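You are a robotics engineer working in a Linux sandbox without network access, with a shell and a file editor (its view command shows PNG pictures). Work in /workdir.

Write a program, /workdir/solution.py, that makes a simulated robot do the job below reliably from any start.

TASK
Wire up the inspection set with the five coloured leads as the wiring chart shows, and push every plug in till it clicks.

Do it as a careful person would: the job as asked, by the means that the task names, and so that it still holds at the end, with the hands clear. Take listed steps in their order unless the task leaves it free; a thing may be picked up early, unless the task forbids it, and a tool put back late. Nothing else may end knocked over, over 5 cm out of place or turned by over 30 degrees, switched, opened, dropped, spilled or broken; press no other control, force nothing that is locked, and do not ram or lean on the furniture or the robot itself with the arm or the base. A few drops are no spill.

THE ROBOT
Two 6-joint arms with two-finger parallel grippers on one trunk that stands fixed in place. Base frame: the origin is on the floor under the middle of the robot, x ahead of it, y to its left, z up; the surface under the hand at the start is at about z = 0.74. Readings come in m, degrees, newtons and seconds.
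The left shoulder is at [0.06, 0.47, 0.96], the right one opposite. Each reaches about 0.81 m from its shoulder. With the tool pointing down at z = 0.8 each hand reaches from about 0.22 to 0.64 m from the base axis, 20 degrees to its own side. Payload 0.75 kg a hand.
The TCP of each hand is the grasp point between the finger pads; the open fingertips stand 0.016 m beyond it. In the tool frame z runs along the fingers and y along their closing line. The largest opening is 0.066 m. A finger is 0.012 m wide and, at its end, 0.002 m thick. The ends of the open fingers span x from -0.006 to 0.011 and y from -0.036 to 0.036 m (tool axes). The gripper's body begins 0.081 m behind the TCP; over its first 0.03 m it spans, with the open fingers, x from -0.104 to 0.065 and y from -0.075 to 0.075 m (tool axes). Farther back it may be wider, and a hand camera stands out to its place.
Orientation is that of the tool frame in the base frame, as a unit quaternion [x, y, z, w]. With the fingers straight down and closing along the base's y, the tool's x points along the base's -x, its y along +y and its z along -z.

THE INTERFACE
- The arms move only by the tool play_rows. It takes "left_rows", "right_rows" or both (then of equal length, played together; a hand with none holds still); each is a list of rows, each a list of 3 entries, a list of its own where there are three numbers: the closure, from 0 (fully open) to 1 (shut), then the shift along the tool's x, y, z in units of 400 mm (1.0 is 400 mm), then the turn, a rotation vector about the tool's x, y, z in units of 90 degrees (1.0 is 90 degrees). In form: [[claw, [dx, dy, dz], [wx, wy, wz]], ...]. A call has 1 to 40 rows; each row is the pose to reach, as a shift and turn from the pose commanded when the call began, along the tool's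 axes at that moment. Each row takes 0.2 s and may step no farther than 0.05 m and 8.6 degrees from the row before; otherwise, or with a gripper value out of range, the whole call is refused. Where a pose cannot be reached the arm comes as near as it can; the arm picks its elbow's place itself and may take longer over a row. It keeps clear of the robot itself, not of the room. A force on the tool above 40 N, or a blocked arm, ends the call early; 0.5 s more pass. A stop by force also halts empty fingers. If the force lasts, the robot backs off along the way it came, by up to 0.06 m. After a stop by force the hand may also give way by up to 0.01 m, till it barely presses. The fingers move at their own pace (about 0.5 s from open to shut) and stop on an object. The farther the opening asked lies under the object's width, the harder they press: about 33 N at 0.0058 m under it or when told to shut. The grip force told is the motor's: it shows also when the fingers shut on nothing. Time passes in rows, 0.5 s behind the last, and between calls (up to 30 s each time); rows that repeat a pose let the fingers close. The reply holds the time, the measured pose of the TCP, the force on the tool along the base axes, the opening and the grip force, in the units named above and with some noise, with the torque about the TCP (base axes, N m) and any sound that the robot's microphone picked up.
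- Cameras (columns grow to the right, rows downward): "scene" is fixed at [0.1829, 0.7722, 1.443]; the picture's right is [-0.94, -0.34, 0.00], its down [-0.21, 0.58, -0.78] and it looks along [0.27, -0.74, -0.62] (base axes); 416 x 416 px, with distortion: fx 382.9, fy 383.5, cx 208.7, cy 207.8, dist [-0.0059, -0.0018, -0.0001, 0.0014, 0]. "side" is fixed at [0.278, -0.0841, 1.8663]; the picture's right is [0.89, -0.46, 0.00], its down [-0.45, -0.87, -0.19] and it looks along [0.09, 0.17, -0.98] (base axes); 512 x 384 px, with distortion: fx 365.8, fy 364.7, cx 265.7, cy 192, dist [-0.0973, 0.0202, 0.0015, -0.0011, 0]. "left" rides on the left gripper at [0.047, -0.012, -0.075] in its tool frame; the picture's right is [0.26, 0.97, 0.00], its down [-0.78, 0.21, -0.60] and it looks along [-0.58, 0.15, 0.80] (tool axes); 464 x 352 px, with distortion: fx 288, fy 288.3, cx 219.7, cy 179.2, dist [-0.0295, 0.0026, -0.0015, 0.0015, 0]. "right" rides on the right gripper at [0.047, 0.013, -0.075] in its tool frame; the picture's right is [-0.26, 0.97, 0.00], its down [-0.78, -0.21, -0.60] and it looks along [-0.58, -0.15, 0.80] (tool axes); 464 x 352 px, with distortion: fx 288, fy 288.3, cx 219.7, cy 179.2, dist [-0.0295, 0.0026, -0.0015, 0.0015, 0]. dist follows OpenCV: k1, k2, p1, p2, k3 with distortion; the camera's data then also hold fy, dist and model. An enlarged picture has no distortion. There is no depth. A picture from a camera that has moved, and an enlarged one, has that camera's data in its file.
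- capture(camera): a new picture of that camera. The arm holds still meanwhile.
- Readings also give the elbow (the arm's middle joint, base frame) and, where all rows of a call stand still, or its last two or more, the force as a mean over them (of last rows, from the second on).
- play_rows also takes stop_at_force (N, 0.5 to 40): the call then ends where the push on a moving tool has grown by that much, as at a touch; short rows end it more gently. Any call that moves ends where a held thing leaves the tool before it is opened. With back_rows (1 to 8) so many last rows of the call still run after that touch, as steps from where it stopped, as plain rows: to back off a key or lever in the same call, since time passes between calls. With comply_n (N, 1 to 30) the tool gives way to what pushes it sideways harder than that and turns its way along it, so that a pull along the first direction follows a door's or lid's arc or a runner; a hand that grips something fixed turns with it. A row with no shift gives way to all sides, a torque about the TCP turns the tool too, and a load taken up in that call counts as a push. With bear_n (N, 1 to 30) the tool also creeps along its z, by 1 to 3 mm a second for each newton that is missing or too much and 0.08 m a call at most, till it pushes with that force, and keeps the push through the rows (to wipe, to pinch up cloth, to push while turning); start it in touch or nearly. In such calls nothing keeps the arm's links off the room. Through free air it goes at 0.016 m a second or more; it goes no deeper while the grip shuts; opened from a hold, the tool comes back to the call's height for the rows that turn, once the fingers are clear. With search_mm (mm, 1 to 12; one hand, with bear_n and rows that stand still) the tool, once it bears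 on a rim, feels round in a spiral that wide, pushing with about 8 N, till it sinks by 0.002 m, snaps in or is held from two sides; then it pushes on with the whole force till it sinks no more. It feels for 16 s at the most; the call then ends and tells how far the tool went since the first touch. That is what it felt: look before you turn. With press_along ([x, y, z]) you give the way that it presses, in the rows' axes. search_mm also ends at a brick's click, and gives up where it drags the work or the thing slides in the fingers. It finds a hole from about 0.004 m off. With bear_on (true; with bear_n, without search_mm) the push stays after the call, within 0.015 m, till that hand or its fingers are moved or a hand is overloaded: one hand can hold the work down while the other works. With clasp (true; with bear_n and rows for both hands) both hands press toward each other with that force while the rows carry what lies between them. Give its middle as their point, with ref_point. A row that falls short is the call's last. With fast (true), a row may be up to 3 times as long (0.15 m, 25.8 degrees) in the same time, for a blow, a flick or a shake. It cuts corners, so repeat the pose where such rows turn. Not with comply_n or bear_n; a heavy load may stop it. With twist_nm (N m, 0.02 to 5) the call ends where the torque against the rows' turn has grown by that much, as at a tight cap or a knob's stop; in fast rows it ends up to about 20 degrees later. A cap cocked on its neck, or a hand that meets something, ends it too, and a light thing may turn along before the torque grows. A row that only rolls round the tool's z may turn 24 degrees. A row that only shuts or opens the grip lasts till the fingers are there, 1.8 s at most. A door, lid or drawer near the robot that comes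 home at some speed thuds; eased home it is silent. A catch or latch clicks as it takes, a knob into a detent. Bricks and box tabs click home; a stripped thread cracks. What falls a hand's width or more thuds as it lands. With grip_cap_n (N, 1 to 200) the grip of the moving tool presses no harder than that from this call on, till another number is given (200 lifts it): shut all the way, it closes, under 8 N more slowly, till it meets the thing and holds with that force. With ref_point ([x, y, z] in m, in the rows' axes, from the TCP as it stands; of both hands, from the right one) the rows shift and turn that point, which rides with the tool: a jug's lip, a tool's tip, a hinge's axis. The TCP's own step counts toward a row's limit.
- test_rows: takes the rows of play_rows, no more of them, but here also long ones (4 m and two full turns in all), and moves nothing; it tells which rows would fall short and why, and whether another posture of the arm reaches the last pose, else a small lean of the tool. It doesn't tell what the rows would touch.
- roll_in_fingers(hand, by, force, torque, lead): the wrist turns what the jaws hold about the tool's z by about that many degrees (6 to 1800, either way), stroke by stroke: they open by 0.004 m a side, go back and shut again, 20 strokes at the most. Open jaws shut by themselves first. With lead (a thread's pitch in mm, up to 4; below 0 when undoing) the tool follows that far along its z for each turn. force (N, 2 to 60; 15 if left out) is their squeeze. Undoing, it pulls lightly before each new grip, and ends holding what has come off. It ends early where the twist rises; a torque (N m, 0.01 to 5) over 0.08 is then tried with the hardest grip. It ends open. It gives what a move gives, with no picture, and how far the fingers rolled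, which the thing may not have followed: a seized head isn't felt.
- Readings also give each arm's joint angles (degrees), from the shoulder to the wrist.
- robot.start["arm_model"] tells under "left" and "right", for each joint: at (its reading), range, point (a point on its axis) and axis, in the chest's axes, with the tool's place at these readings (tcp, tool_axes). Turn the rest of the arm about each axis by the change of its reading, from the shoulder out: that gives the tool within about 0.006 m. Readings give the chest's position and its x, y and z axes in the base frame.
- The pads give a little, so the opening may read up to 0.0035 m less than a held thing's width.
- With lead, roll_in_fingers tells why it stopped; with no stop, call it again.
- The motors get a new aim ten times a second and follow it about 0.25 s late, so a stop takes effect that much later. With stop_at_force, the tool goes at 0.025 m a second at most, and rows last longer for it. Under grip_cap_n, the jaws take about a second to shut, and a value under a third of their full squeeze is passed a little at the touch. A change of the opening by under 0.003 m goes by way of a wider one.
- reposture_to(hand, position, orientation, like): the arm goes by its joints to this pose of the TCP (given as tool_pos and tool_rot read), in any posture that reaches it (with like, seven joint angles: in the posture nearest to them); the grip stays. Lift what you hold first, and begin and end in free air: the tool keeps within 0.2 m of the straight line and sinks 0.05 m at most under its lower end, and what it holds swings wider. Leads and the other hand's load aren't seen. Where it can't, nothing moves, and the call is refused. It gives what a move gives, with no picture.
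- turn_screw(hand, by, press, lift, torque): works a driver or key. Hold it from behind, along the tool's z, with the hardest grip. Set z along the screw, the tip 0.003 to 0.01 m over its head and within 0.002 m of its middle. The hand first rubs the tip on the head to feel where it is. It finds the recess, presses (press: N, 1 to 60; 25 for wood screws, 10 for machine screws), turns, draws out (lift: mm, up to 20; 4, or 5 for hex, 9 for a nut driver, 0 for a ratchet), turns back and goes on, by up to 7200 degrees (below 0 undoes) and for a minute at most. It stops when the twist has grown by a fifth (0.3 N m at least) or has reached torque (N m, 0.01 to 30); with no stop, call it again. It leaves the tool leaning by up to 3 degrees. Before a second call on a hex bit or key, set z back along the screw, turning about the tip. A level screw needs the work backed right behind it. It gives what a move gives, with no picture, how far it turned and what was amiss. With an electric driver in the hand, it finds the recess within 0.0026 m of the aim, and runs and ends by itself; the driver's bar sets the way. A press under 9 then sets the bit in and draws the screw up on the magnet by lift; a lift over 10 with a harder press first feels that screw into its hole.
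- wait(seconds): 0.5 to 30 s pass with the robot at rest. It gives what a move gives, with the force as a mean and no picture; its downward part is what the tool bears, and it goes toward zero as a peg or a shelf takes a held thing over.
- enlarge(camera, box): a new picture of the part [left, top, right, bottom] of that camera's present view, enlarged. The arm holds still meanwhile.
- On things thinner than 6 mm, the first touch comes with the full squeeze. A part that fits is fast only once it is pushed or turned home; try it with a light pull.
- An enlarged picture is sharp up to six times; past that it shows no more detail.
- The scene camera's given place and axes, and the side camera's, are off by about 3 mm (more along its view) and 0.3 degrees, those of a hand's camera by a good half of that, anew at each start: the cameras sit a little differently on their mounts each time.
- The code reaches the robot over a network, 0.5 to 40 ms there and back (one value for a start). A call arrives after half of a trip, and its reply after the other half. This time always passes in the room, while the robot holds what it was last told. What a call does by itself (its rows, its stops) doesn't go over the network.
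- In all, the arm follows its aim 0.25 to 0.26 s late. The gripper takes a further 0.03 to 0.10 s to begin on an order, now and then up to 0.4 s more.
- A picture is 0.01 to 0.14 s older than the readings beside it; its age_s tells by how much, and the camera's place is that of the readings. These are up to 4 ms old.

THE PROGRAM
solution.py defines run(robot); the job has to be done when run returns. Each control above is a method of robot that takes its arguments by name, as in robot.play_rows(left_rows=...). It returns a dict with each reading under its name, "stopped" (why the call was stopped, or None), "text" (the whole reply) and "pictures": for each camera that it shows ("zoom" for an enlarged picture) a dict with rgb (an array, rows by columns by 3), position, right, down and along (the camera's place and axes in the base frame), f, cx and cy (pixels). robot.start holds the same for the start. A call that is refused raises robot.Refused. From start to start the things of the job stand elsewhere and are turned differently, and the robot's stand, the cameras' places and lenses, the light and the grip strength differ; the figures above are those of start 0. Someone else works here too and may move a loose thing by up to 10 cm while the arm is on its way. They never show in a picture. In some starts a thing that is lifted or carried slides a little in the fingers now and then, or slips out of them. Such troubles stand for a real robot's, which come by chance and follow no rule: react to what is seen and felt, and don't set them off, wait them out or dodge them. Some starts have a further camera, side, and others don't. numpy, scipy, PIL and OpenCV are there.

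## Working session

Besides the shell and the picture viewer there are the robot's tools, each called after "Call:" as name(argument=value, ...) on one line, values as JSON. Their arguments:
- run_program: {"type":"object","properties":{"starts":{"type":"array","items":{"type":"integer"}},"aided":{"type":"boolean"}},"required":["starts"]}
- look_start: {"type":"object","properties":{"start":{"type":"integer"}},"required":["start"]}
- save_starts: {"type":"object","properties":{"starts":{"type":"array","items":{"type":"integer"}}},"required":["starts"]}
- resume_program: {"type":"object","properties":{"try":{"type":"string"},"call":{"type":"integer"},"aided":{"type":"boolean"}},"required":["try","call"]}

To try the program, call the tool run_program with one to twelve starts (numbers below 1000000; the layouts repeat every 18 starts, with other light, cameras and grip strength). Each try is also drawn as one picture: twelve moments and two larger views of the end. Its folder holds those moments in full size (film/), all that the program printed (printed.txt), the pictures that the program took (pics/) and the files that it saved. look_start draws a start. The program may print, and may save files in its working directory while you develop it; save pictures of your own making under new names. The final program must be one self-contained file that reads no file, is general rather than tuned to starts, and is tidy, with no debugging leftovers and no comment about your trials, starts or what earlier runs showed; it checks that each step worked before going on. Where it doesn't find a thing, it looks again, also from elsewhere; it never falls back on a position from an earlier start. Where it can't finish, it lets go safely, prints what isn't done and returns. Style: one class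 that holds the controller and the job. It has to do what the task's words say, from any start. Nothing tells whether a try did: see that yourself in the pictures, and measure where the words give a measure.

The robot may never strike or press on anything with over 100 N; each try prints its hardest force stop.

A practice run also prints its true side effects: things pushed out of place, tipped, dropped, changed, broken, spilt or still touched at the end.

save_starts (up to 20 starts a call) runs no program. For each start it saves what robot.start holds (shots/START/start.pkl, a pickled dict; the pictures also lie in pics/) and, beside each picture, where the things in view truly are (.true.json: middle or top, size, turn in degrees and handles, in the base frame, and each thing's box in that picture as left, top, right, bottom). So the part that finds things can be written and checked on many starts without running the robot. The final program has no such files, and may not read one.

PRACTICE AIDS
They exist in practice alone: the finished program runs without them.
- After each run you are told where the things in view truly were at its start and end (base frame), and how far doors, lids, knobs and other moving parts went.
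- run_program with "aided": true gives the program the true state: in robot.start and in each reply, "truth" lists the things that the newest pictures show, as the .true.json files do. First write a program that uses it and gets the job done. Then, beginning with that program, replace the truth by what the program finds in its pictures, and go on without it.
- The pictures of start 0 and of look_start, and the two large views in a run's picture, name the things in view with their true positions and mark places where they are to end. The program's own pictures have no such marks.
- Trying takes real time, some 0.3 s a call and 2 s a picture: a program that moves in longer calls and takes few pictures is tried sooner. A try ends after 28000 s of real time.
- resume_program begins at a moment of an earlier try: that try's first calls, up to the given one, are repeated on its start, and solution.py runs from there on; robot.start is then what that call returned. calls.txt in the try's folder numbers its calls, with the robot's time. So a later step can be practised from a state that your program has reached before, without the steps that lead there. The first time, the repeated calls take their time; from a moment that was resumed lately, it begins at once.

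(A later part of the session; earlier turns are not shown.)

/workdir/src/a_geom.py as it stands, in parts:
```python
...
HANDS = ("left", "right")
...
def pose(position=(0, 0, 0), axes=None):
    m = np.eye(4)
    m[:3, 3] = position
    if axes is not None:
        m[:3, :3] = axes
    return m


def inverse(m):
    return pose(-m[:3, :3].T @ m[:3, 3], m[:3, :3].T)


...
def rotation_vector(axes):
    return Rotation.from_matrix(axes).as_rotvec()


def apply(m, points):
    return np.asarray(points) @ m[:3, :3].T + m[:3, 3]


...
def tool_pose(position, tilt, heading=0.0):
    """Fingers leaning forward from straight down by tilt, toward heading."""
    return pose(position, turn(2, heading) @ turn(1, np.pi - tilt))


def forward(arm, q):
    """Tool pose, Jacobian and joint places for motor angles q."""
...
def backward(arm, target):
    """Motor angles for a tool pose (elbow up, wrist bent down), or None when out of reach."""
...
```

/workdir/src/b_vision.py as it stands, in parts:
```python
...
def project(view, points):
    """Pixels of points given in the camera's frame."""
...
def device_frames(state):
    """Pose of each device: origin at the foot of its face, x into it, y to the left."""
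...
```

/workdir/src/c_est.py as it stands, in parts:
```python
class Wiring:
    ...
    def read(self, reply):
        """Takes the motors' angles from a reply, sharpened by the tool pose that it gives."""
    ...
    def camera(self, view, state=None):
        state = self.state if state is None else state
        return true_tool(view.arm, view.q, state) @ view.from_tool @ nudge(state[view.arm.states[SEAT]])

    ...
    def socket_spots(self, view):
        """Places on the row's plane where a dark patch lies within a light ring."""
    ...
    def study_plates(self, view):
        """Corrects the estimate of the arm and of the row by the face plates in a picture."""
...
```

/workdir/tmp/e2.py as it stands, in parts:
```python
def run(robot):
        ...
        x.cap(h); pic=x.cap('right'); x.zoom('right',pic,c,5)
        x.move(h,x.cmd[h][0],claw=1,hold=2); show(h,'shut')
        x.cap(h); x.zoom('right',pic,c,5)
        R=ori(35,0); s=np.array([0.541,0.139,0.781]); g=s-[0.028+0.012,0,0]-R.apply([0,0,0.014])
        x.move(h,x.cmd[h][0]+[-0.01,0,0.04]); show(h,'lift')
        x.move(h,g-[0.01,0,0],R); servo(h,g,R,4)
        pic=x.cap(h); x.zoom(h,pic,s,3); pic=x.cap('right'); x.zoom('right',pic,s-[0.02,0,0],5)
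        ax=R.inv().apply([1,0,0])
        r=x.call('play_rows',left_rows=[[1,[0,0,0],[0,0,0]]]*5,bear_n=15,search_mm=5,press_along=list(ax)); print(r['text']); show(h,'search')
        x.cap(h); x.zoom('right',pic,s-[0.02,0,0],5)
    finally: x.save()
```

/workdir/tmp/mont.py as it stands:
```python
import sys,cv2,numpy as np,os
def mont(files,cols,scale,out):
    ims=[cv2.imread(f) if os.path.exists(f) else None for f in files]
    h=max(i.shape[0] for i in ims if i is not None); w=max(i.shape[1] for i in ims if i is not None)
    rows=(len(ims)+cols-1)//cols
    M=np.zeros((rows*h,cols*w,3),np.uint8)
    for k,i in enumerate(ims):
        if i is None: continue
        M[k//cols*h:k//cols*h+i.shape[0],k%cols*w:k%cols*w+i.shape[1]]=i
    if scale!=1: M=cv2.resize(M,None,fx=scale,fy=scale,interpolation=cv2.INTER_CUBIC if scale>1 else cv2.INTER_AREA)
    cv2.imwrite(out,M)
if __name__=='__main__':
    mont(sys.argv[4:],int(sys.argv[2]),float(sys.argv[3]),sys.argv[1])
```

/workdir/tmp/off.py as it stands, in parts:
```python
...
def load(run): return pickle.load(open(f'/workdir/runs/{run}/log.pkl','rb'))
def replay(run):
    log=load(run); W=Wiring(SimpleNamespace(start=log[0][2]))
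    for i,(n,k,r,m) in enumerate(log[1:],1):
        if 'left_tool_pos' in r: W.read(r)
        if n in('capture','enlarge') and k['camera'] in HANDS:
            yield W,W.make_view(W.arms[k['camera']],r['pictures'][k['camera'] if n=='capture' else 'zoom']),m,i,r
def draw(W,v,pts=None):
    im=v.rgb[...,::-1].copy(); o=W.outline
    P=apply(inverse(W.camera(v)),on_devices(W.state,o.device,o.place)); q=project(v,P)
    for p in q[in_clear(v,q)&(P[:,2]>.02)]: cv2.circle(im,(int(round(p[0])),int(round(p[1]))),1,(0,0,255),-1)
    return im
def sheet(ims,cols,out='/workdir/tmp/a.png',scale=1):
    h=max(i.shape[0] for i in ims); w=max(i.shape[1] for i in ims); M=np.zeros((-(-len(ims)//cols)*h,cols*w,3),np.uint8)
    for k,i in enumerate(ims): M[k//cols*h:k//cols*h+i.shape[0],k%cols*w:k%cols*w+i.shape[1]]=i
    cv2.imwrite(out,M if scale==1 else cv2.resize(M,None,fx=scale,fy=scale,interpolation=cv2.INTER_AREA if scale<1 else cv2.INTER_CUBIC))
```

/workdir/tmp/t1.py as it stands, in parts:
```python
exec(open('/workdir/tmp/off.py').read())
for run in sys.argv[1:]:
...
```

```bash
cd /workdir; cat > tmp/t2.py <<'EOF'
exec(open('/workdir/tmp/off.py').read())
ims=[]
for run in sys.argv[1:]:
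    for W,v,m,i,r in replay(run):
        if m['tag']=='high': continue
        s0=W.state.copy(); c0=W.camera(v); v.hits=v.sought=0
        pl=W.socket_spots(v); sp=project(v,apply(inverse(W.camera(v)),pl))
        ok=W.study_plates(v); im=draw(W,v)
        for p in sp: cv2.circle(im,(int(p[0]),int(p[1])),9,(0,255,0),1)
        print(run,v.hits,v.sought,W.state[ROW[:4]]*1000)
        ims.append(im); break
sheet(ims,2,scale=1.6)
EOF
python3 tmp/t2.py 006_start1 007_start4 007_start3 007_start11
```

```text
006_start1 140 384 [541.59  51.11  -5.49  37.92]
007_start4 100 387 [533.39  36.38 -34.35  38.09]
007_start3 159 339 [545.06  64.38  16.74  41.71]
007_start11 33 168 [552.05 -29.27  20.36  41.61]
```

View /workdir/tmp/a.png

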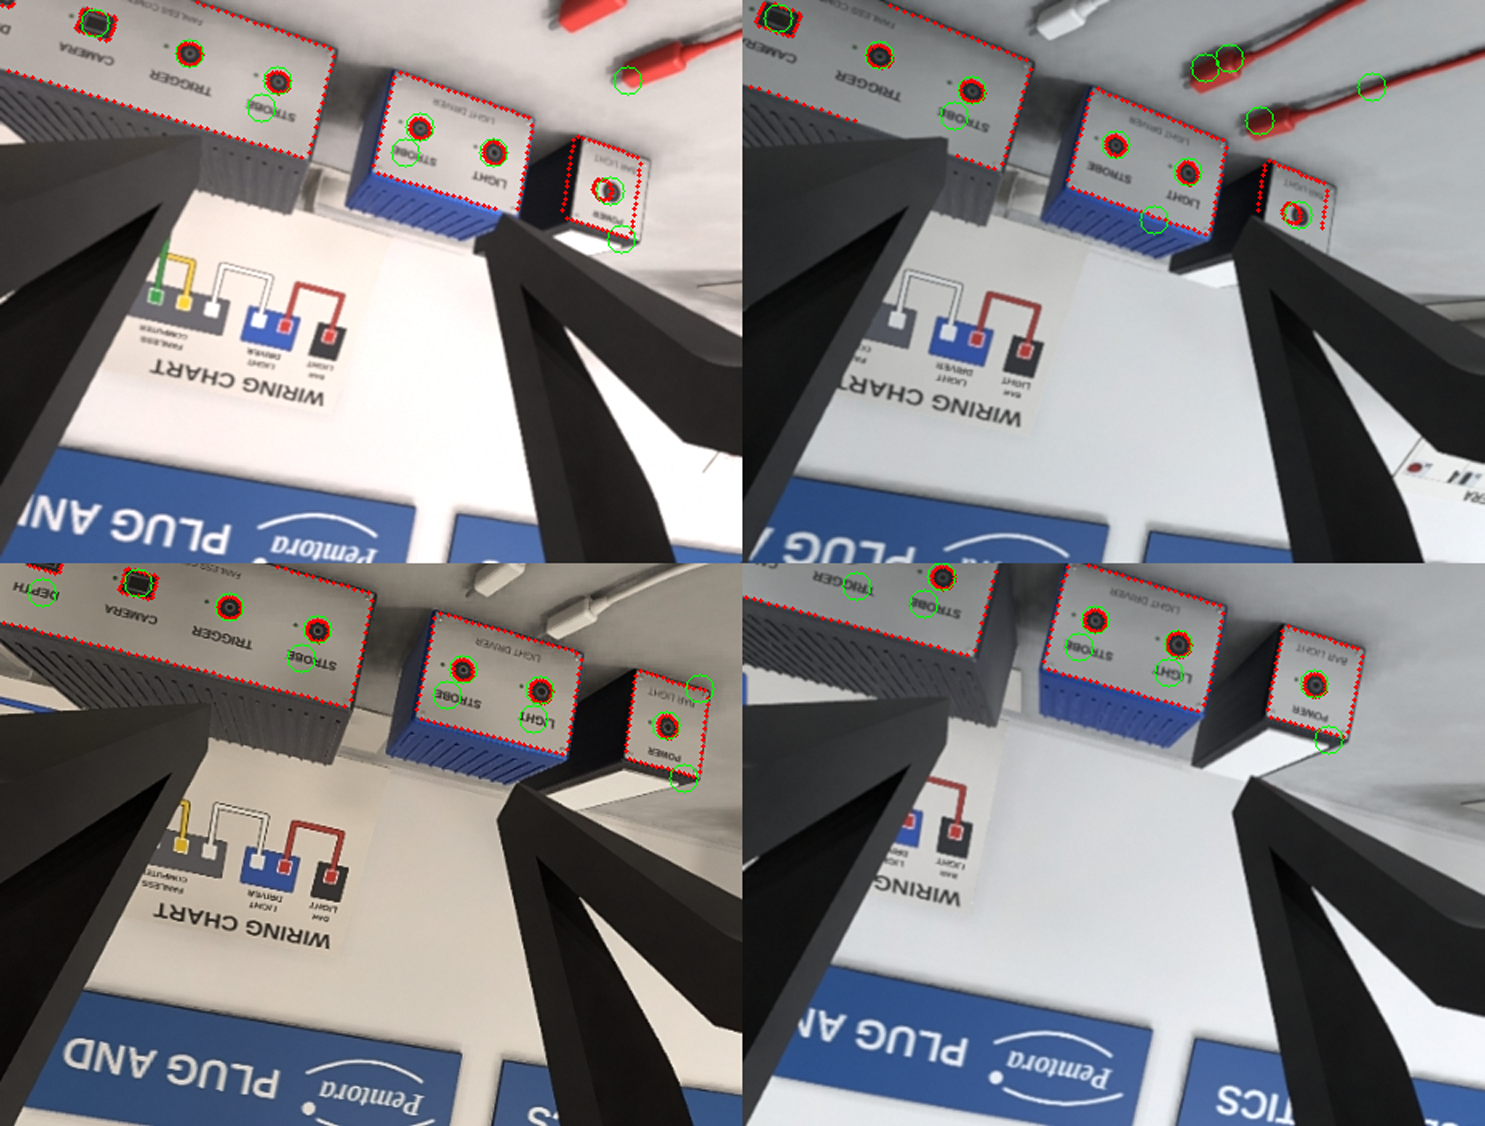

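```bash
cd /workdir; python3 - <<'EOF'
import json,glob
for s in (1,4,3):
    names={}
    for f in glob.glob(f'shots/{s}/pics/*.true.json'):
        for t in json.load(open(f))['things']:
            if 'plug' not in t['name'] and 'lead' not in t['name']: names[t['name']]=t
    print(s,names)
EOF
cat > tmp/t2.py <<'EOF'
exec(open('/workdir/tmp/off.py').read())
ROW_SPREAD[3]=1e-5
ROW_SPREAD[4:]=[0.004,0.012,0.02]*6
for run in sys.argv[1:]:
    out=[]
    for W,v,m,i,r in replay(run):
        if m['tag']=='high': continue
        v.hits=v.sought=0
        ok=W.study_plates(v); out.append(f"{v.score:.0f}")
    F=device_frames(W.state); wd=np.array([d[1] for d in DEVICES])
    rel=np.array([apply(inverse(F[2]),f[:3,3]) for f in F])
    print(run,' '.join(out)); print('   gaps',(-np.diff(rel[:,1])-(wd[1:]+wd[:-1])/2)*1000,'dx',rel[:,0]*1000,'spin',np.degrees(W.state[ROW[4:]].reshape(-1,3)[:,2]), W.state[ROW[:3]]*[1000,1000,57.3])
EOF
python3 tmp/t2.py 006_start1 006_start2 007_start3 007_start4 007_start5 007_start6 007_start8 007_start11 007_start14 007_start17
```

```text
1 {}
4 {}
3 {}
006_start1 120 85 77 36 34 54 62 44 44 15 147 74 78 45 26 46 45 42 30
   gaps [33.76 41.6  41.92 41.73 41.74] dx [-0.09 -0.2   0.   -0.11 -0.2  -0.26] spin [-0.18  0.14  0.05 -0.47 -0.02  0.09] [542.63  52.65   0.02]
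006_start2 173 94 77 58 40 54 62 34 26 -inf -31 79 78 12 -inf 30 51 36 36
   gaps [33.65 41.81 41.87 41.82 41.58] dx [ 0.01 -0.08  0.   -0.02 -0.13  0.06] spin [ 0.21  0.09 -0.04  0.05 -0.03  0.08] [546.16 145.21  -0.86]
007_start3 60 88 38 48 41 54 46 52 36 32 -inf 162 81 80 48 26 45 54 55 29 -inf
   gaps [41.47 33.38 41.96 41.81 41.65] dx [ 0.24  0.1   0.   -0.02  0.01  0.04] spin [-0.05  0.02  0.02 -0.05  0.02  0.15] [542.01  60.65   0.84]
007_start4 108 62 56 32 38 38 60 49 32 18 4 130 102 90 40 32 44 63 57 32 42
   gaps [33.96 41.64 41.92 41.79 41.75] dx [-0.24 -0.32  0.   -0.27 -0.35 -0.56] spin [-0.28  0.21  0.06 -0.41 -0.07  0.04] [542.52  52.17   0.12]
007_start5 154 86 76 50 38 54 65 44 30 30 44 138 102 87 46 28 48 70 58 22 -inf
   gaps [41.78 41.89 41.92 41.83 41.78] dx [ 0.32  0.14  0.   -0.06 -0.03 -0.07] spin [-0.17  0.07  0.04 -0.17  0.03  0.06] [547.49  53.52  -0.13]
007_start6 124 78 58 37 -inf 36 58 51 36 36 35 172 81 86 36 48 56 64 54 31 32
   gaps [41.79 41.78 41.79 41.72 41.67] dx [-0.65 -0.26  0.   -0.16 -0.35 -0.54] spin [ 0.03  0.17  0.   -0.06 -0.07 -0.19] [544.55 -47.08  -0.16]
007_start8 179 102 79 52 38 55 68 56 31 36 52 143 81 82 46 31 50 55 54 52 27
   gaps [41.75 41.84 41.72 41.63 41.4 ] dx [ 0.05 -0.04  0.   -0.2  -0.36 -0.63] spin [-0.18  0.19  0.12 -0.38 -0.63  0.05] [547.5   58.68   0.03]
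007_start11 126 124 74 42 4 50 72 56 30 38 38 163 90 91 50 41 48 67 56 21 36
   gaps [41.6  41.75 41.84 41.64 41.61] dx [ 0.11 -0.   -0.    0.01 -0.11 -0.18] spin [-0.14  0.05  0.04 -0.24  0.01  0.  ] [543.65 -44.86  -0.24]
007_start14 114 59 64 62 34 50 48 54 55 50 -inf 101 81 70 14 -inf 34 52 57 28 36
   gaps [41.18 41.7  41.68 41.75 41.74] dx [ 1.24  0.14  0.   -0.3  -0.65 -0.97] spin [-0.19  0.16  0.09  0.04 -0.07 -0.05] [542.02 151.15   0.08]
007_start17 136 80 73 42 8 50 48 62 44 40 38 166 84 84 43 44 46 58 56 18 34
   gaps [41.79 41.84 41.92 41.8  41.73] dx [-0.02 -0.08 -0.   -0.11 -0.29 -0.42] spin [-0.13  0.05  0.03 -0.15 -0.02  0.03] [542.52 -52.93  -0.91]
```

```bash
cd /workdir; ls runs/003_start0/pics runs/005_start0/pics | grep -i zoom | grep png; cat runs/005_start0/calls.txt | tail -40
```

```text
004_zoom.png
008_zoom.png
011_zoom.png
016_zoom.png
019_zoom.png
022_zoom.png
063_zoom.png
074_zoom.png
078_zoom.png
087_zoom.png
089_zoom.png
093_zoom.png
42 37.5 s play_rows
43 38.2 s play_rows
44 39.0 s play_rows
45 39.7 s play_rows
46 40.5 s play_rows
47 41.2 s play_rows
48 42.0 s play_rows
49 42.7 s play_rows
50 43.5 s play_rows
51 44.2 s play_rows
52 45.0 s play_rows
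53 45.7 s play_rows
54 45.7 s capture
55 45.8 s enlarge
56 47.1 s play_rows
57 48.1 s play_rows
58 49.0 s play_rows
59 49.1 s capture
60 50.0 s play_rows
61 51.0 s play_rows
62 51.9 s play_rows
63 52.0 s capture
64 52.0 s capture
65 52.0 s enlarge
66 53.5 s play_rows
67 53.5 s capture
68 53.6 s enlarge
69 54.5 s play_rows
70 55.9 s play_rows
71 56.8 s play_rows
72 57.8 s play_rows
73 58.7 s play_rows
74 59.7 s play_rows
75 59.7 s capture
76 59.8 s enlarge
77 59.8 s capture
78 59.8 s enlarge
79 74.4 s play_rows
80 74.4 s capture
81 74.5 s enlarge
```

```bash
cd /workdir; python3 tmp/mont.py tmp/a.png 4 0.85 runs/003_start0/pics/*zoom.png runs/005_start0/pics/*zoom.png; python3 -c "
import cv2;print(cv2.imread('/workdir/runs/003_start0/pics/004_zoom.png').shape)"
```

```text
(354, 464, 3)
```

View /workdir/tmp/a.png

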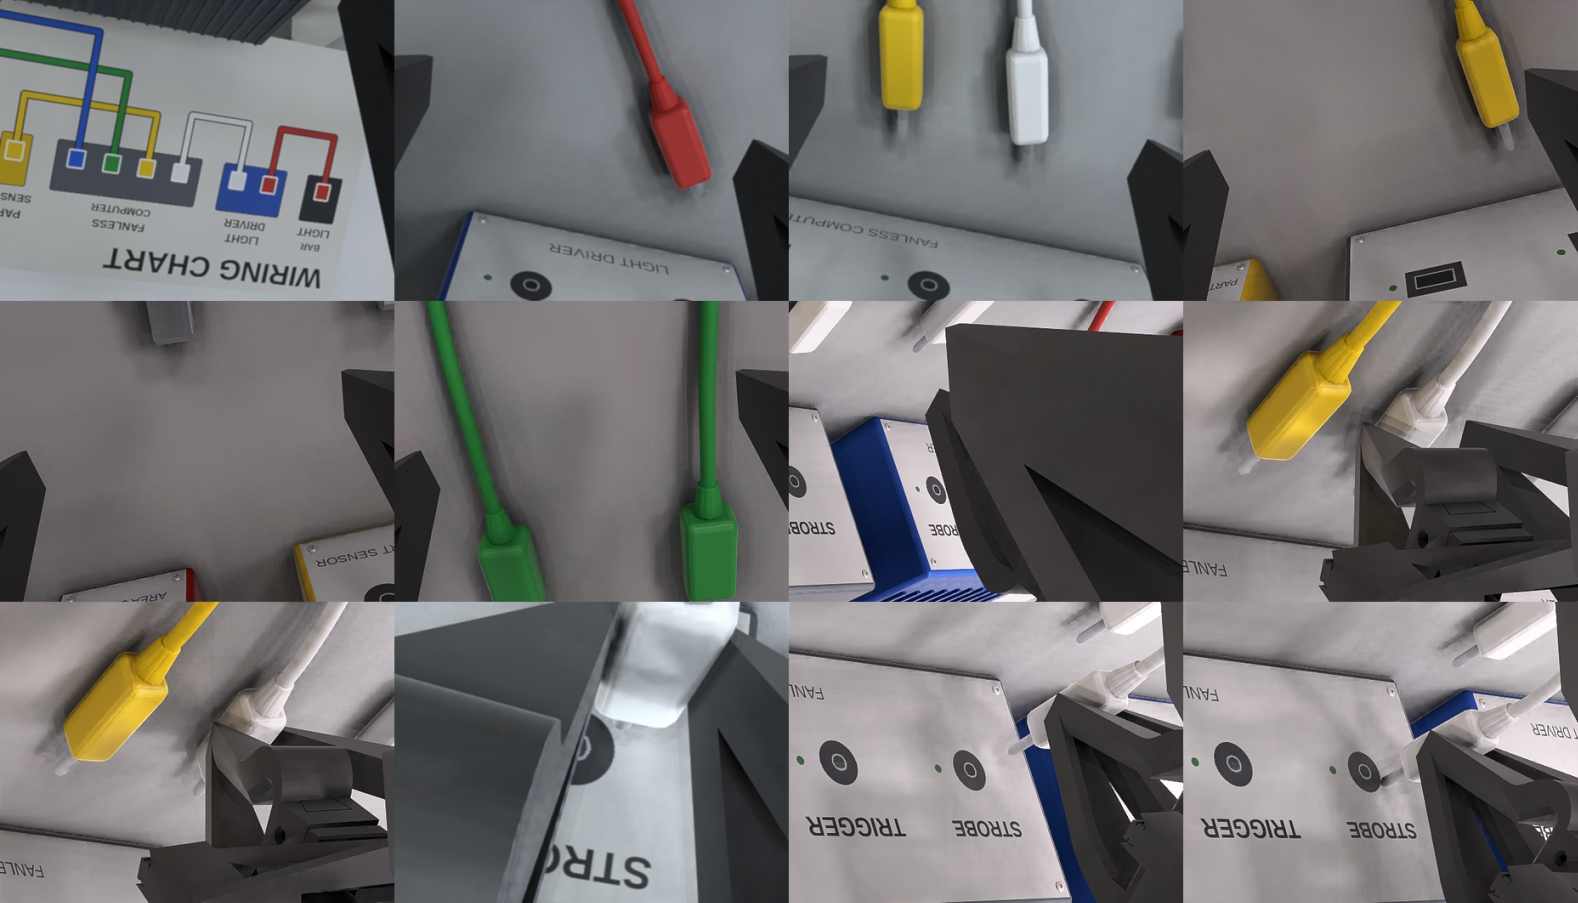

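```bash
cd /workdir; ls runs/005_start0/pics/*.png | tail -22; python3 tmp/mont.py tmp/a.png 2 1.7 runs/005_start0/pics/0{72,77,86,92}_left.png
```

```text
runs/005_start0/pics/000_left.png
runs/005_start0/pics/000_right.png
runs/005_start0/pics/000_scene.png
runs/005_start0/pics/000_side.png
runs/005_start0/pics/062_right.png
runs/005_start0/pics/063_zoom.png
runs/005_start0/pics/068_left.png
runs/005_start0/pics/072_left.png
runs/005_start0/pics/073_right.png
runs/005_start0/pics/074_zoom.png
runs/005_start0/pics/077_left.png
runs/005_start0/pics/078_zoom.png
runs/005_start0/pics/086_left.png
runs/005_start0/pics/087_zoom.png
runs/005_start0/pics/088_right.png
runs/005_start0/pics/089_zoom.png
runs/005_start0/pics/092_left.png
runs/005_start0/pics/093_zoom.png
```

View /workdir/tmp/a.png

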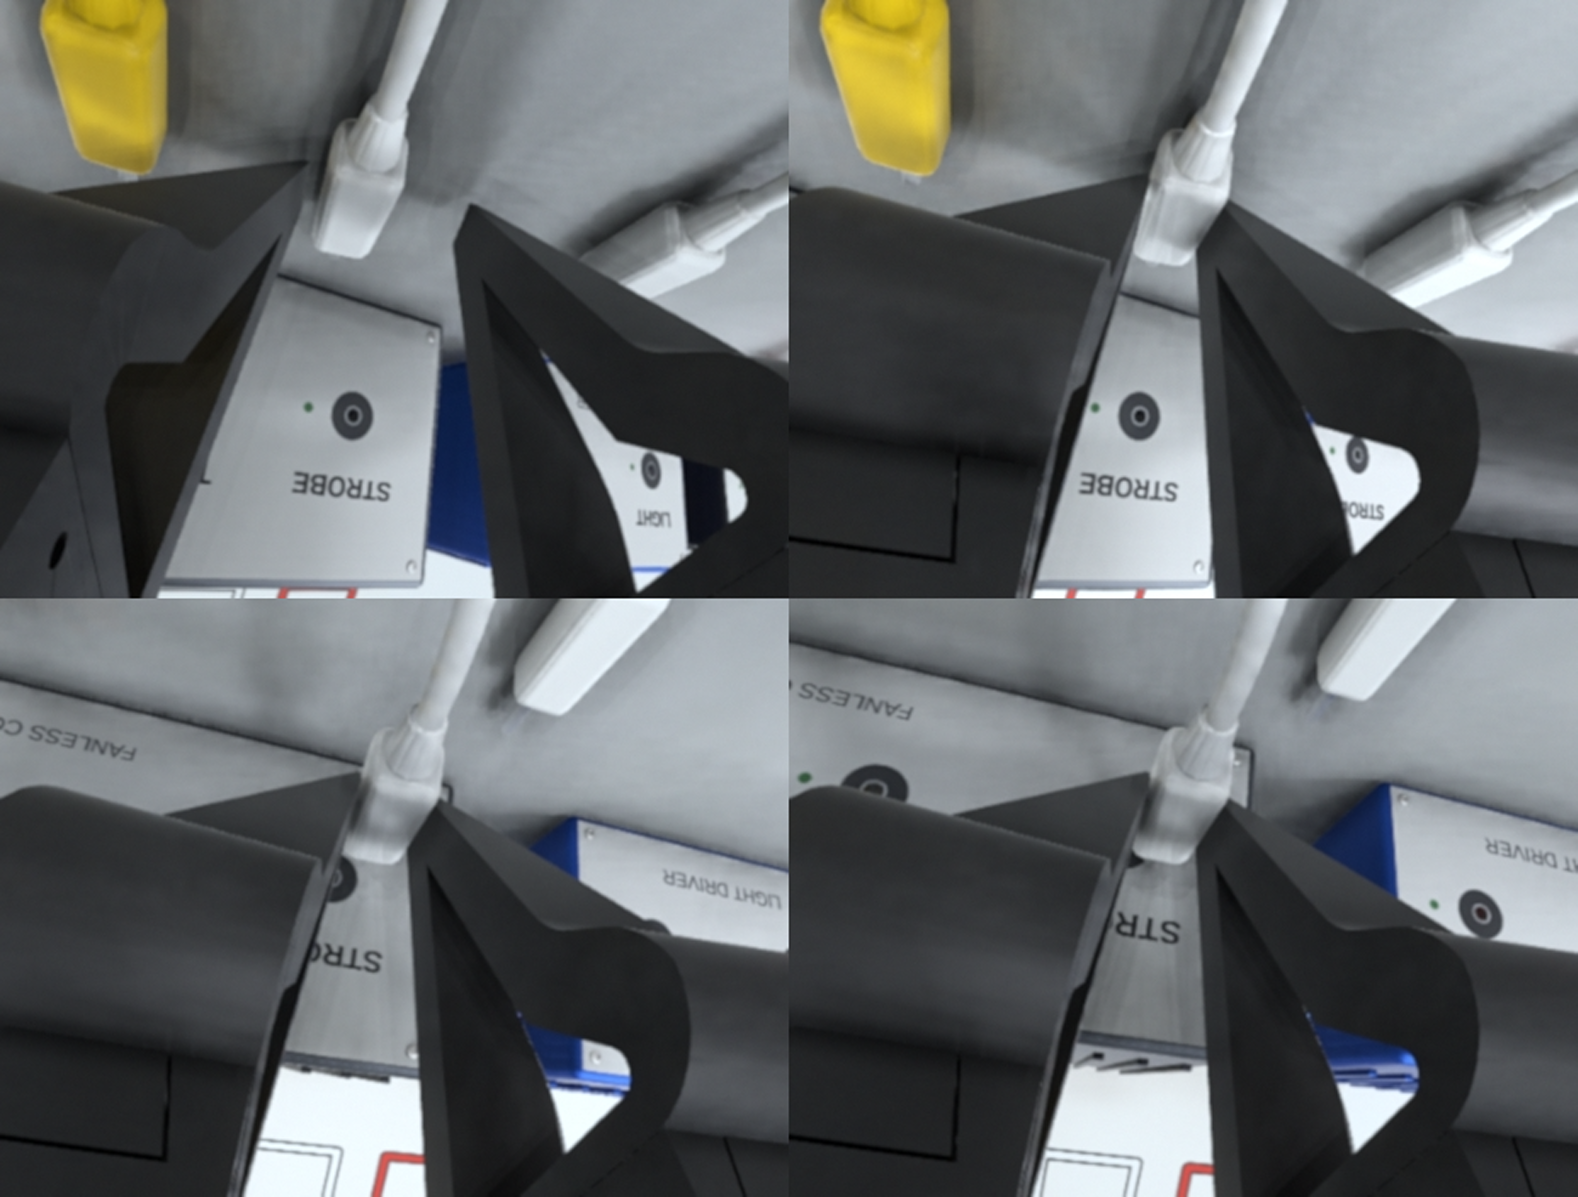

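```bash
cd /workdir; cat > tmp/k.py <<'EOF'
exec(open('/workdir/tmp/off.py').read())
E=[];TQ=[];Q=[];run_id=[]
runs=['006_start1','006_start2','007_start3','007_start4','007_start5','007_start6','007_start8','007_start11','007_start14','007_start17']
for ri,run in enumerate(runs):
    log=load(run); W=Wiring(SimpleNamespace(start=log[0][2]))
    for n,k,r,m in log[1:]:
        if n!='play_rows' or r['stopped']: continue
        h='left' if 'left_rows' in k else 'right'
        W.read(r); a=W.arms[h]; d=m['arms'][h]
        if not np.allclose(forward(a,d['aim_q'])[0],d['aim'],atol=1e-6): continue
        T,J,_=forward(a,a.q)
        w=np.r_[r[h+'_force'],r[h+'_ft_torque']]
        E.append(d['aim_q']-a.q); TQ.append(-J.T@w); Q.append(a.q); run_id.append(ri*2+(h=='right'))
E=np.array(E);TQ=np.array(TQ);Q=np.array(Q);run_id=np.array(run_id)
print(len(E))
for j in range(6):
    ok=np.abs(E[:,j])<np.radians(3)
    A=np.c_[E[ok,j],np.ones(ok.sum())]; c=np.linalg.lstsq(A,TQ[ok,j],rcond=None)[0]
    print(j,'k,b',c,'res',np.std(TQ[ok,j]-A@c).round(3),'sd tq',TQ[ok,j].std().round(3),'e deg pct',np.degrees(np.percentile(E[:,j],[5,25,50,75,95])),'tq pct',np.percentile(TQ[:,j],[5,25,50,75,95]))
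    print('    per run k',[round(np.polyfit(E[ok&(run_id==i),j],TQ[ok&(run_id==i),j],1)[0]) for i in range(20)])
im=np.full((600,1500,3),255,np.uint8)
for j in range(6):
    sx=np.abs(np.percentile(E[:,j],[1,99])).max()*1.1; sy=np.abs(np.percentile(TQ[:,j],[1,99])).max()*1.1
    ox,oy=(j%3)*500+250,(j//3)*300+150
    cv2.line(im,(ox-240,oy),(ox+240,oy),(0,0,0));cv2.line(im,(ox,oy-140),(ox,oy+140),(0,0,0))
    cv2.putText(im,f'J{j+1} {np.degrees(sx):.2f}deg {sy:.2f}Nm',(ox-240,oy-125),0,.5,(0,0,0))
    for e,t,i in zip(E[:,j],TQ[:,j],run_id): cv2.circle(im,(int(ox+240*e/sx),int(oy-140*t/sy)),1,tuple(int(x) for x in np.random.RandomState(i).randint(0,220,3)),-1)
cv2.imwrite('/workdir/tmp/a.png',im)
EOF
python3 tmp/k.py
```

```text
494
0 k,b [11.67  0.03] res 0.385 sd tq 0.387 e deg pct [-0.29 -0.15 -0.03  0.16  0.37] tq pct [-0.61 -0.22  0.02  0.25  0.72]
    per run k [25, 26, 22, 2, 32, 20, 3, -23, 6, -15, -11, 25, 6, 26, 9, -4, 25, 13, -3, 48]
1 k,b [24.23 -0.2 ] res 0.484 sd tq 0.644 e deg pct [-1.7  -1.22  0.39  0.67  0.96] tq pct [-1.43 -0.68 -0.28  0.12  0.8 ]
    per run k [28, 25, 32, 24, 23, 21, 25, 28, 21, 29, 24, 16, 26, 27, 25, 24, 26, 28, 23, 24]
2 k,b [112.39  -0.19] res 0.755 sd tq 1.138 e deg pct [-0.72 -0.39 -0.13  0.3   0.58] tq pct [-1.78 -1.32 -0.68  0.86  1.43]
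    per run k [115, 137, 96, 94, 119, 134, 111, 118, 109, 124, 44, 122, 140, 108, 139, 124, 125, 118, 147, 127]
3 k,b [-1.73 -0.05] res 0.141 sd tq 0.142 e deg pct [-1.42 -0.73 -0.35 -0.01  0.48] tq pct [-0.26 -0.15 -0.04  0.07  0.2 ]
    per run k [1, -1, -3, -2, -2, 1, -1, 1, 0, -8, -4, -4, 0, 0, 0, -4, -4, -1, -9, -5]
4 k,b [ 8.48 -0.11] res 0.646 sd tq 0.648 e deg pct [-0.48 -0.18  0.03  0.26  0.56] tq pct [-1.01 -0.69 -0.05  0.45  0.85]
    per run k [21, -21, -25, 63, -5, 5, -3, 58, -17, 49, 29, -39, 25, -27, 45, -2, 9, 16, -12, 13]
5 k,b [-0.29  0.  ] res 0.027 sd tq 0.027 e deg pct [-0.58 -0.07  0.24  0.56  1.12] tq pct [-0.04 -0.02 -0.    0.02  0.04]
    per run k [0, 2, -3, 1, -1, 1, -2, -1, 1, 0, 1, -1, 0, -1, 0, -1, 0, -2, 0, -2]
```

View /workdir/tmp/a.png

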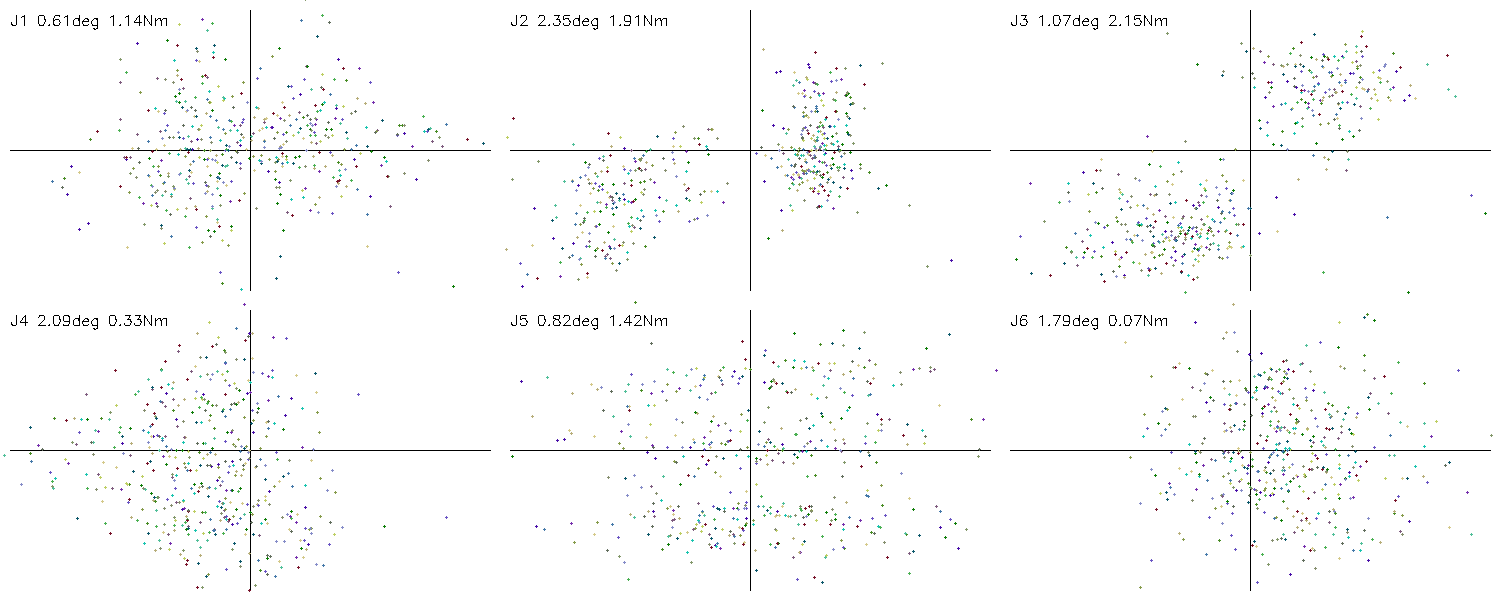

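```bash
cd /workdir; cat > tmp/k2.py <<'EOF'
exec(open('/workdir/tmp/off.py').read())
from scipy.optimize import least_squares
runs=['006_start1','006_start2','007_start3','007_start4','007_start5','007_start6','007_start8','007_start11','007_start14','007_start17']
ALL=[]
for ri,run in enumerate(runs):
    log=load(run); W=Wiring(SimpleNamespace(start=log[0][2])); T0={h:forward(W.arms[h],W.arms[h].q)[0] for h in HANDS}
    D={h:[] for h in HANDS}
    for n,k,r,m in log[1:]:
        if n!='play_rows' or r['stopped']: continue
        h='left' if 'left_rows' in k else 'right'
        W.read(r); a=W.arms[h]; d=m['arms'][h]
        T,J,_=forward(a,a.q)
        w=np.r_[r[h+'_force'],r[h+'_ft_torque']]
        if m['tag'] in('face','fine','adv','hover','up','row','high') or m['tag'].startswith('plug'): D[h].append((inverse(T0[h])@d['aim'],a.q.copy(),-J.T@w,T,d['way'],m['tag']))
    for h in HANDS:
        a=W.arms[h]
        def E(x):
            S=pose(T0[h][:3,3]+x[:3],cv2.Rodrigues(x[3:6].copy())[0]@T0[h][:3,:3])
            return np.array([backward(a,S@rel)-q for rel,q,tq,T,_,_ in D[h]])
        TQ=np.array([d[2] for d in D[h]])
        def res(x):
            e=E(x); return np.r_[((e-TQ/[100,50,150,100,100,30])*[1,.3,1,.5,1,.5]).ravel(),x[:3]*.1]
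        s=least_squares(res,np.zeros(6),loss='soft_l1',f_scale=.005)
        print(run,h,'offs',s.x[:3]*1000,np.degrees(s.x[3:]),' to-down',np.degrees(rotation_vector(tool_pose([0,0,0],0)[:3,:3]@T0[h][:3,:3].T)),'rms',np.degrees(np.std(res(np.zeros(6)))).round(2),np.degrees(np.std(s.fun)).round(2))
        ALL.append((E(s.x),TQ,np.array([d[4] for d in D[h]]),[d[5] for d in D[h]]))
pickle.dump(ALL,open('/workdir/tmp/all.pkl','wb'))
e,tq,way,tags=ALL[8]
for x in zip(e,tq,way,tags): print(x[3][:5],np.degrees(x[0]),x[1],x[2])
EOF
python3 tmp/k2.py
```

```text
006_start1 left offs [0.34 0.08 5.24] [-0.72 -0.51 -0.04]  to-down [-0.47 -0.5   0.06] rms 0.34 0.27
006_start1 right offs [-0.29  0.29  4.28] [ 0.77 -0.09 -0.07]  to-down [ 0.49 -0.47 -0.16] rms 0.36 0.28
006_start2 left offs [ 0.44 -0.41  0.45] [-0.17 -0.15 -0.02]  to-down [-0.11 -0.44 -0.01] rms 0.36 0.35
006_start2 right offs [0.25 0.06 6.31] [ 0.9  -0.13 -0.16]  to-down [ 0.76 -0.53 -0.1 ] rms 0.39 0.31
007_start3 left offs [ 0.23 -0.31  2.57] [-0.53 -0.03  0.04]  to-down [-0.56 -0.42  0.05] rms 0.33 0.29
007_start3 right offs [-0.02 -0.14  4.81] [ 0.79 -0.25 -0.03]  to-down [ 0.56 -0.53  0.  ] rms 0.32 0.27
007_start4 left offs [-0.66 -0.04  2.3 ] [-0.49 -0.35  0.03]  to-down [-0.33 -0.52  0.11] rms 0.31 0.29
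007_start4 right offs [-0.24  0.43  5.62] [ 0.83 -0.25 -0.03]  to-down [ 0.59 -0.54 -0.22] rms 0.3 0.25
007_start5 left offs [-0.21 -0.03  3.25] [-0.48 -0.37 -0.02]  to-down [-0.46 -0.51  0.06] rms 0.34 0.31
007_start5 right offs [-1.06  0.11  3.79] [0.66 0.01 0.09]  to-down [ 0.64 -0.35 -0.09] rms 0.31 0.24
007_start6 left offs [ 0.38 -0.11  4.78] [-0.83 -0.21  0.26]  to-down [-0.53 -0.47  0.16] rms 0.38 0.29
007_start6 right offs [-0.43 -0.91  3.85] [ 0.85 -0.18 -0.01]  to-down [ 0.48 -0.37 -0.07] rms 0.42 0.31
007_start8 left offs [-0.11 -0.07  2.24] [-0.29 -0.31  0.06]  to-down [-0.33 -0.48  0.02] rms 0.26 0.25
007_start8 right offs [-0.68 -0.1   4.41] [ 0.76 -0.05  0.08]  to-down [ 0.55 -0.21 -0.04] rms 0.34 0.27
007_start11 left offs [-0.17 -0.26  5.79] [-0.83 -0.25  0.05]  to-down [-0.67 -0.44  0.14] rms 0.33 0.28
007_start11 right offs [-0.37 -0.39  3.46] [ 0.44 -0.5  -0.12]  to-down [ 0.41 -0.66 -0.13] rms 0.3 0.26
007_start14 left offs [-0.16 -0.29  1.99] [-0.45 -0.21 -0.05]  to-down [-0.33 -0.36  0.17] rms 0.3 0.27
007_start14 right offs [-0.17 -0.11  4.48] [ 0.67 -0.13 -0.11]  to-down [ 0.63 -0.45 -0.09] rms 0.29 0.25
007_start17 left offs [-0.43  0.3   3.94] [-0.73  0.04 -0.04]  to-down [-0.84 -0.41  0.03] rms 0.34 0.29
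007_start17 right offs [-0.62  0.39  1.92] [ 0.5  -0.26 -0.07]  to-down [ 0.41 -0.49 -0.16] rms 0.29 0.25
high [ 0.17  0.48 -0.93  0.25  0.51  0.34] [ 0.25 -0.39 -1.33  0.18 -0.71  0.03] [ 1.  1. -1.  1.  1.  1.]
row [ 0.14  0.24  0.31  0.05 -0.03  0.14] [ 0.12  0.79  0.89  0.26  0.08 -0.04] [ 1.  1.  1. -1.  1.  1.]
face [-0.11  0.03 -0.83  0.56  0.32 -0.68] [ 0.72 -0.3  -1.56 -0.22 -1.    0.01] [-1.  1. -1.  1.  1. -1.]
face [-0.05 -1.64  0.29 -0.1  -0.12  0.01] [-0.99 -0.26  1.18  0.09  0.75 -0.03] [-1. -1.  1. -1. -1.  1.]
face [-0.24 -1.24  0.05  0.63  0.12 -0.83] [-0.18 -0.97  0.42 -0.01  0.56 -0.  ] [-1. -1.  1.  1.  1. -1.]
face [-0.14  0.43 -0.77 -0.3   0.34  0.26] [-0.63 -0.76 -1.65 -0.12 -0.66  0.02] [-1.  1. -1.  1.  1. -1.]
face [ 0.47  0.34 -0.72 -0.37  0.26  0.79] [ 0.15  0.22 -1.19 -0.09 -0.69  0.  ] [ 1.  1. -1. -1.  1.  1.]
face [ 0.33  0.33 -0.53 -0.24 -0.53  0.06] [ 0.55 -0.21 -1.43 -0.12 -0.89 -0.02] [ 1.  1. -1. -1. -1. -1.]
fine [ 0.4  -1.86  0.48 -0.87 -0.02  1.21] [-0.99 -0.54  1.22  0.04  1.02 -0.02] [ 1. -1.  1. -1.  1.  1.]
fine [ 0.24 -1.93  0.41 -0.24 -0.47 -0.02] [-0.52 -0.45  1.43  0.15  0.77 -0.03] [ 1. -1.  1. -1. -1.  1.]
fine [-0.19 -1.92 -0.2   0.02 -0.21 -0.19] [ 0.3  -1.05 -0.59 -0.13  0.05 -0.03] [-1. -1. -1.  1.  1. -1.]
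fine [-0.11 -1.89  0.14  0.89 -0.24 -0.62] [-0.27 -0.5   1.2   0.13  0.66 -0.05] [-1. -1.  1.  1. -1. -1.]
adv [-0.14  0.11 -0.36  0.09 -0.14 -0.02] [ 0.1  -0.32 -1.2  -0.29 -0.43 -0.05] [-1.  1. -1.  1.  1. -1.]
adv [ 0.01  0.37 -0.65 -0.05 -0.09  0.19] [ 0.22  0.32 -0.79 -0.13 -0.6  -0.03] [-1.  1. -1.  1.  1. -1.]
adv [ 0.05  0.2  -0.46 -0.23 -0.1   0.61] [ 0.58 -0.31 -1.64 -0.16 -0.82  0.05] [-1.  1. -1.  1.  1. -1.]
adv [-0.08  0.12 -0.42 -0.12 -0.09  0.29] [-0.07  0.31 -1.13 -0.17 -0.54  0.03] [-1.  1. -1.  1.  1. -1.]
adv [-0.03  0.16 -0.34 -0.22 -0.2   0.28] [-0.01 -0.28 -1.54 -0.28 -0.57  0.01] [-1.  1. -1.  1.  1. -1.]
hover [ 0.16  0.01 -0.6   0.41  0.15  0.04] [ 0.57 -0.4  -1.82 -0.21 -1.32  0.03] [ 1.  1. -1.  1.  1. -1.]
hover [ 0.01 -0.34  0.81 -0.07 -1.04  0.6 ] [ 0.25 -0.04 -0.7  -0.02 -0.69 -0.  ] [-1.  1.  1. -1. -1.  1.]
up [ 0.19 -2.67 -0.2   0.42 -0.18 -0.14] [ 0.14 -1.55 -0.9  -0.19  0.    0.02] [ 1. -1. -1.  1.  1. -1.]
hover [-0.21 -1.87  0.42  0.49 -0.2  -0.45] [ 0.2  -0.11  1.17  0.19  0.73  0.02] [-1. -1.  1.  1. -1. -1.]
hover [ 0.14  0.42  0.22  0.1  -0.21 -0.18] [ 0.42  0.93  1.02  0.21  0.2  -0.01] [-1.  1.  1. -1. -1.  1.]
up [ 0.11 -2.   -0.11  0.12 -0.14 -0.08] [ 0.51 -1.32 -1.01 -0.09 -0.13 -0.06] [ 1. -1. -1.  1.  1. -1.]
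hover [-0.09 -0.98  0.44  0.3  -0.43 -0.39] [-0.26 -0.13  1.07 -0.12  0.6   0.02] [-1. -1.  1.  1.  1. -1.]
hover [-0.07  0.33  0.4  -0.21 -0.34  0.2 ] [-0.29  0.73  0.72 -0.05  0.03  0.04] [-1.  1.  1.  1. -1. -1.]
up [ 0.17 -0.82 -0.46 -0.46 -0.17  0.44] [-0.02 -0.98 -1.05  0.04 -0.18 -0.02] [-1. -1. -1. -1.  1.  1.]
up [ 0.2  -0.95 -0.4   0.07  0.18  0.25] [ 0.12 -0.94 -1.12  0.02  0.07 -0.03] [ 1. -1. -1.  1.  1.  1.]
```

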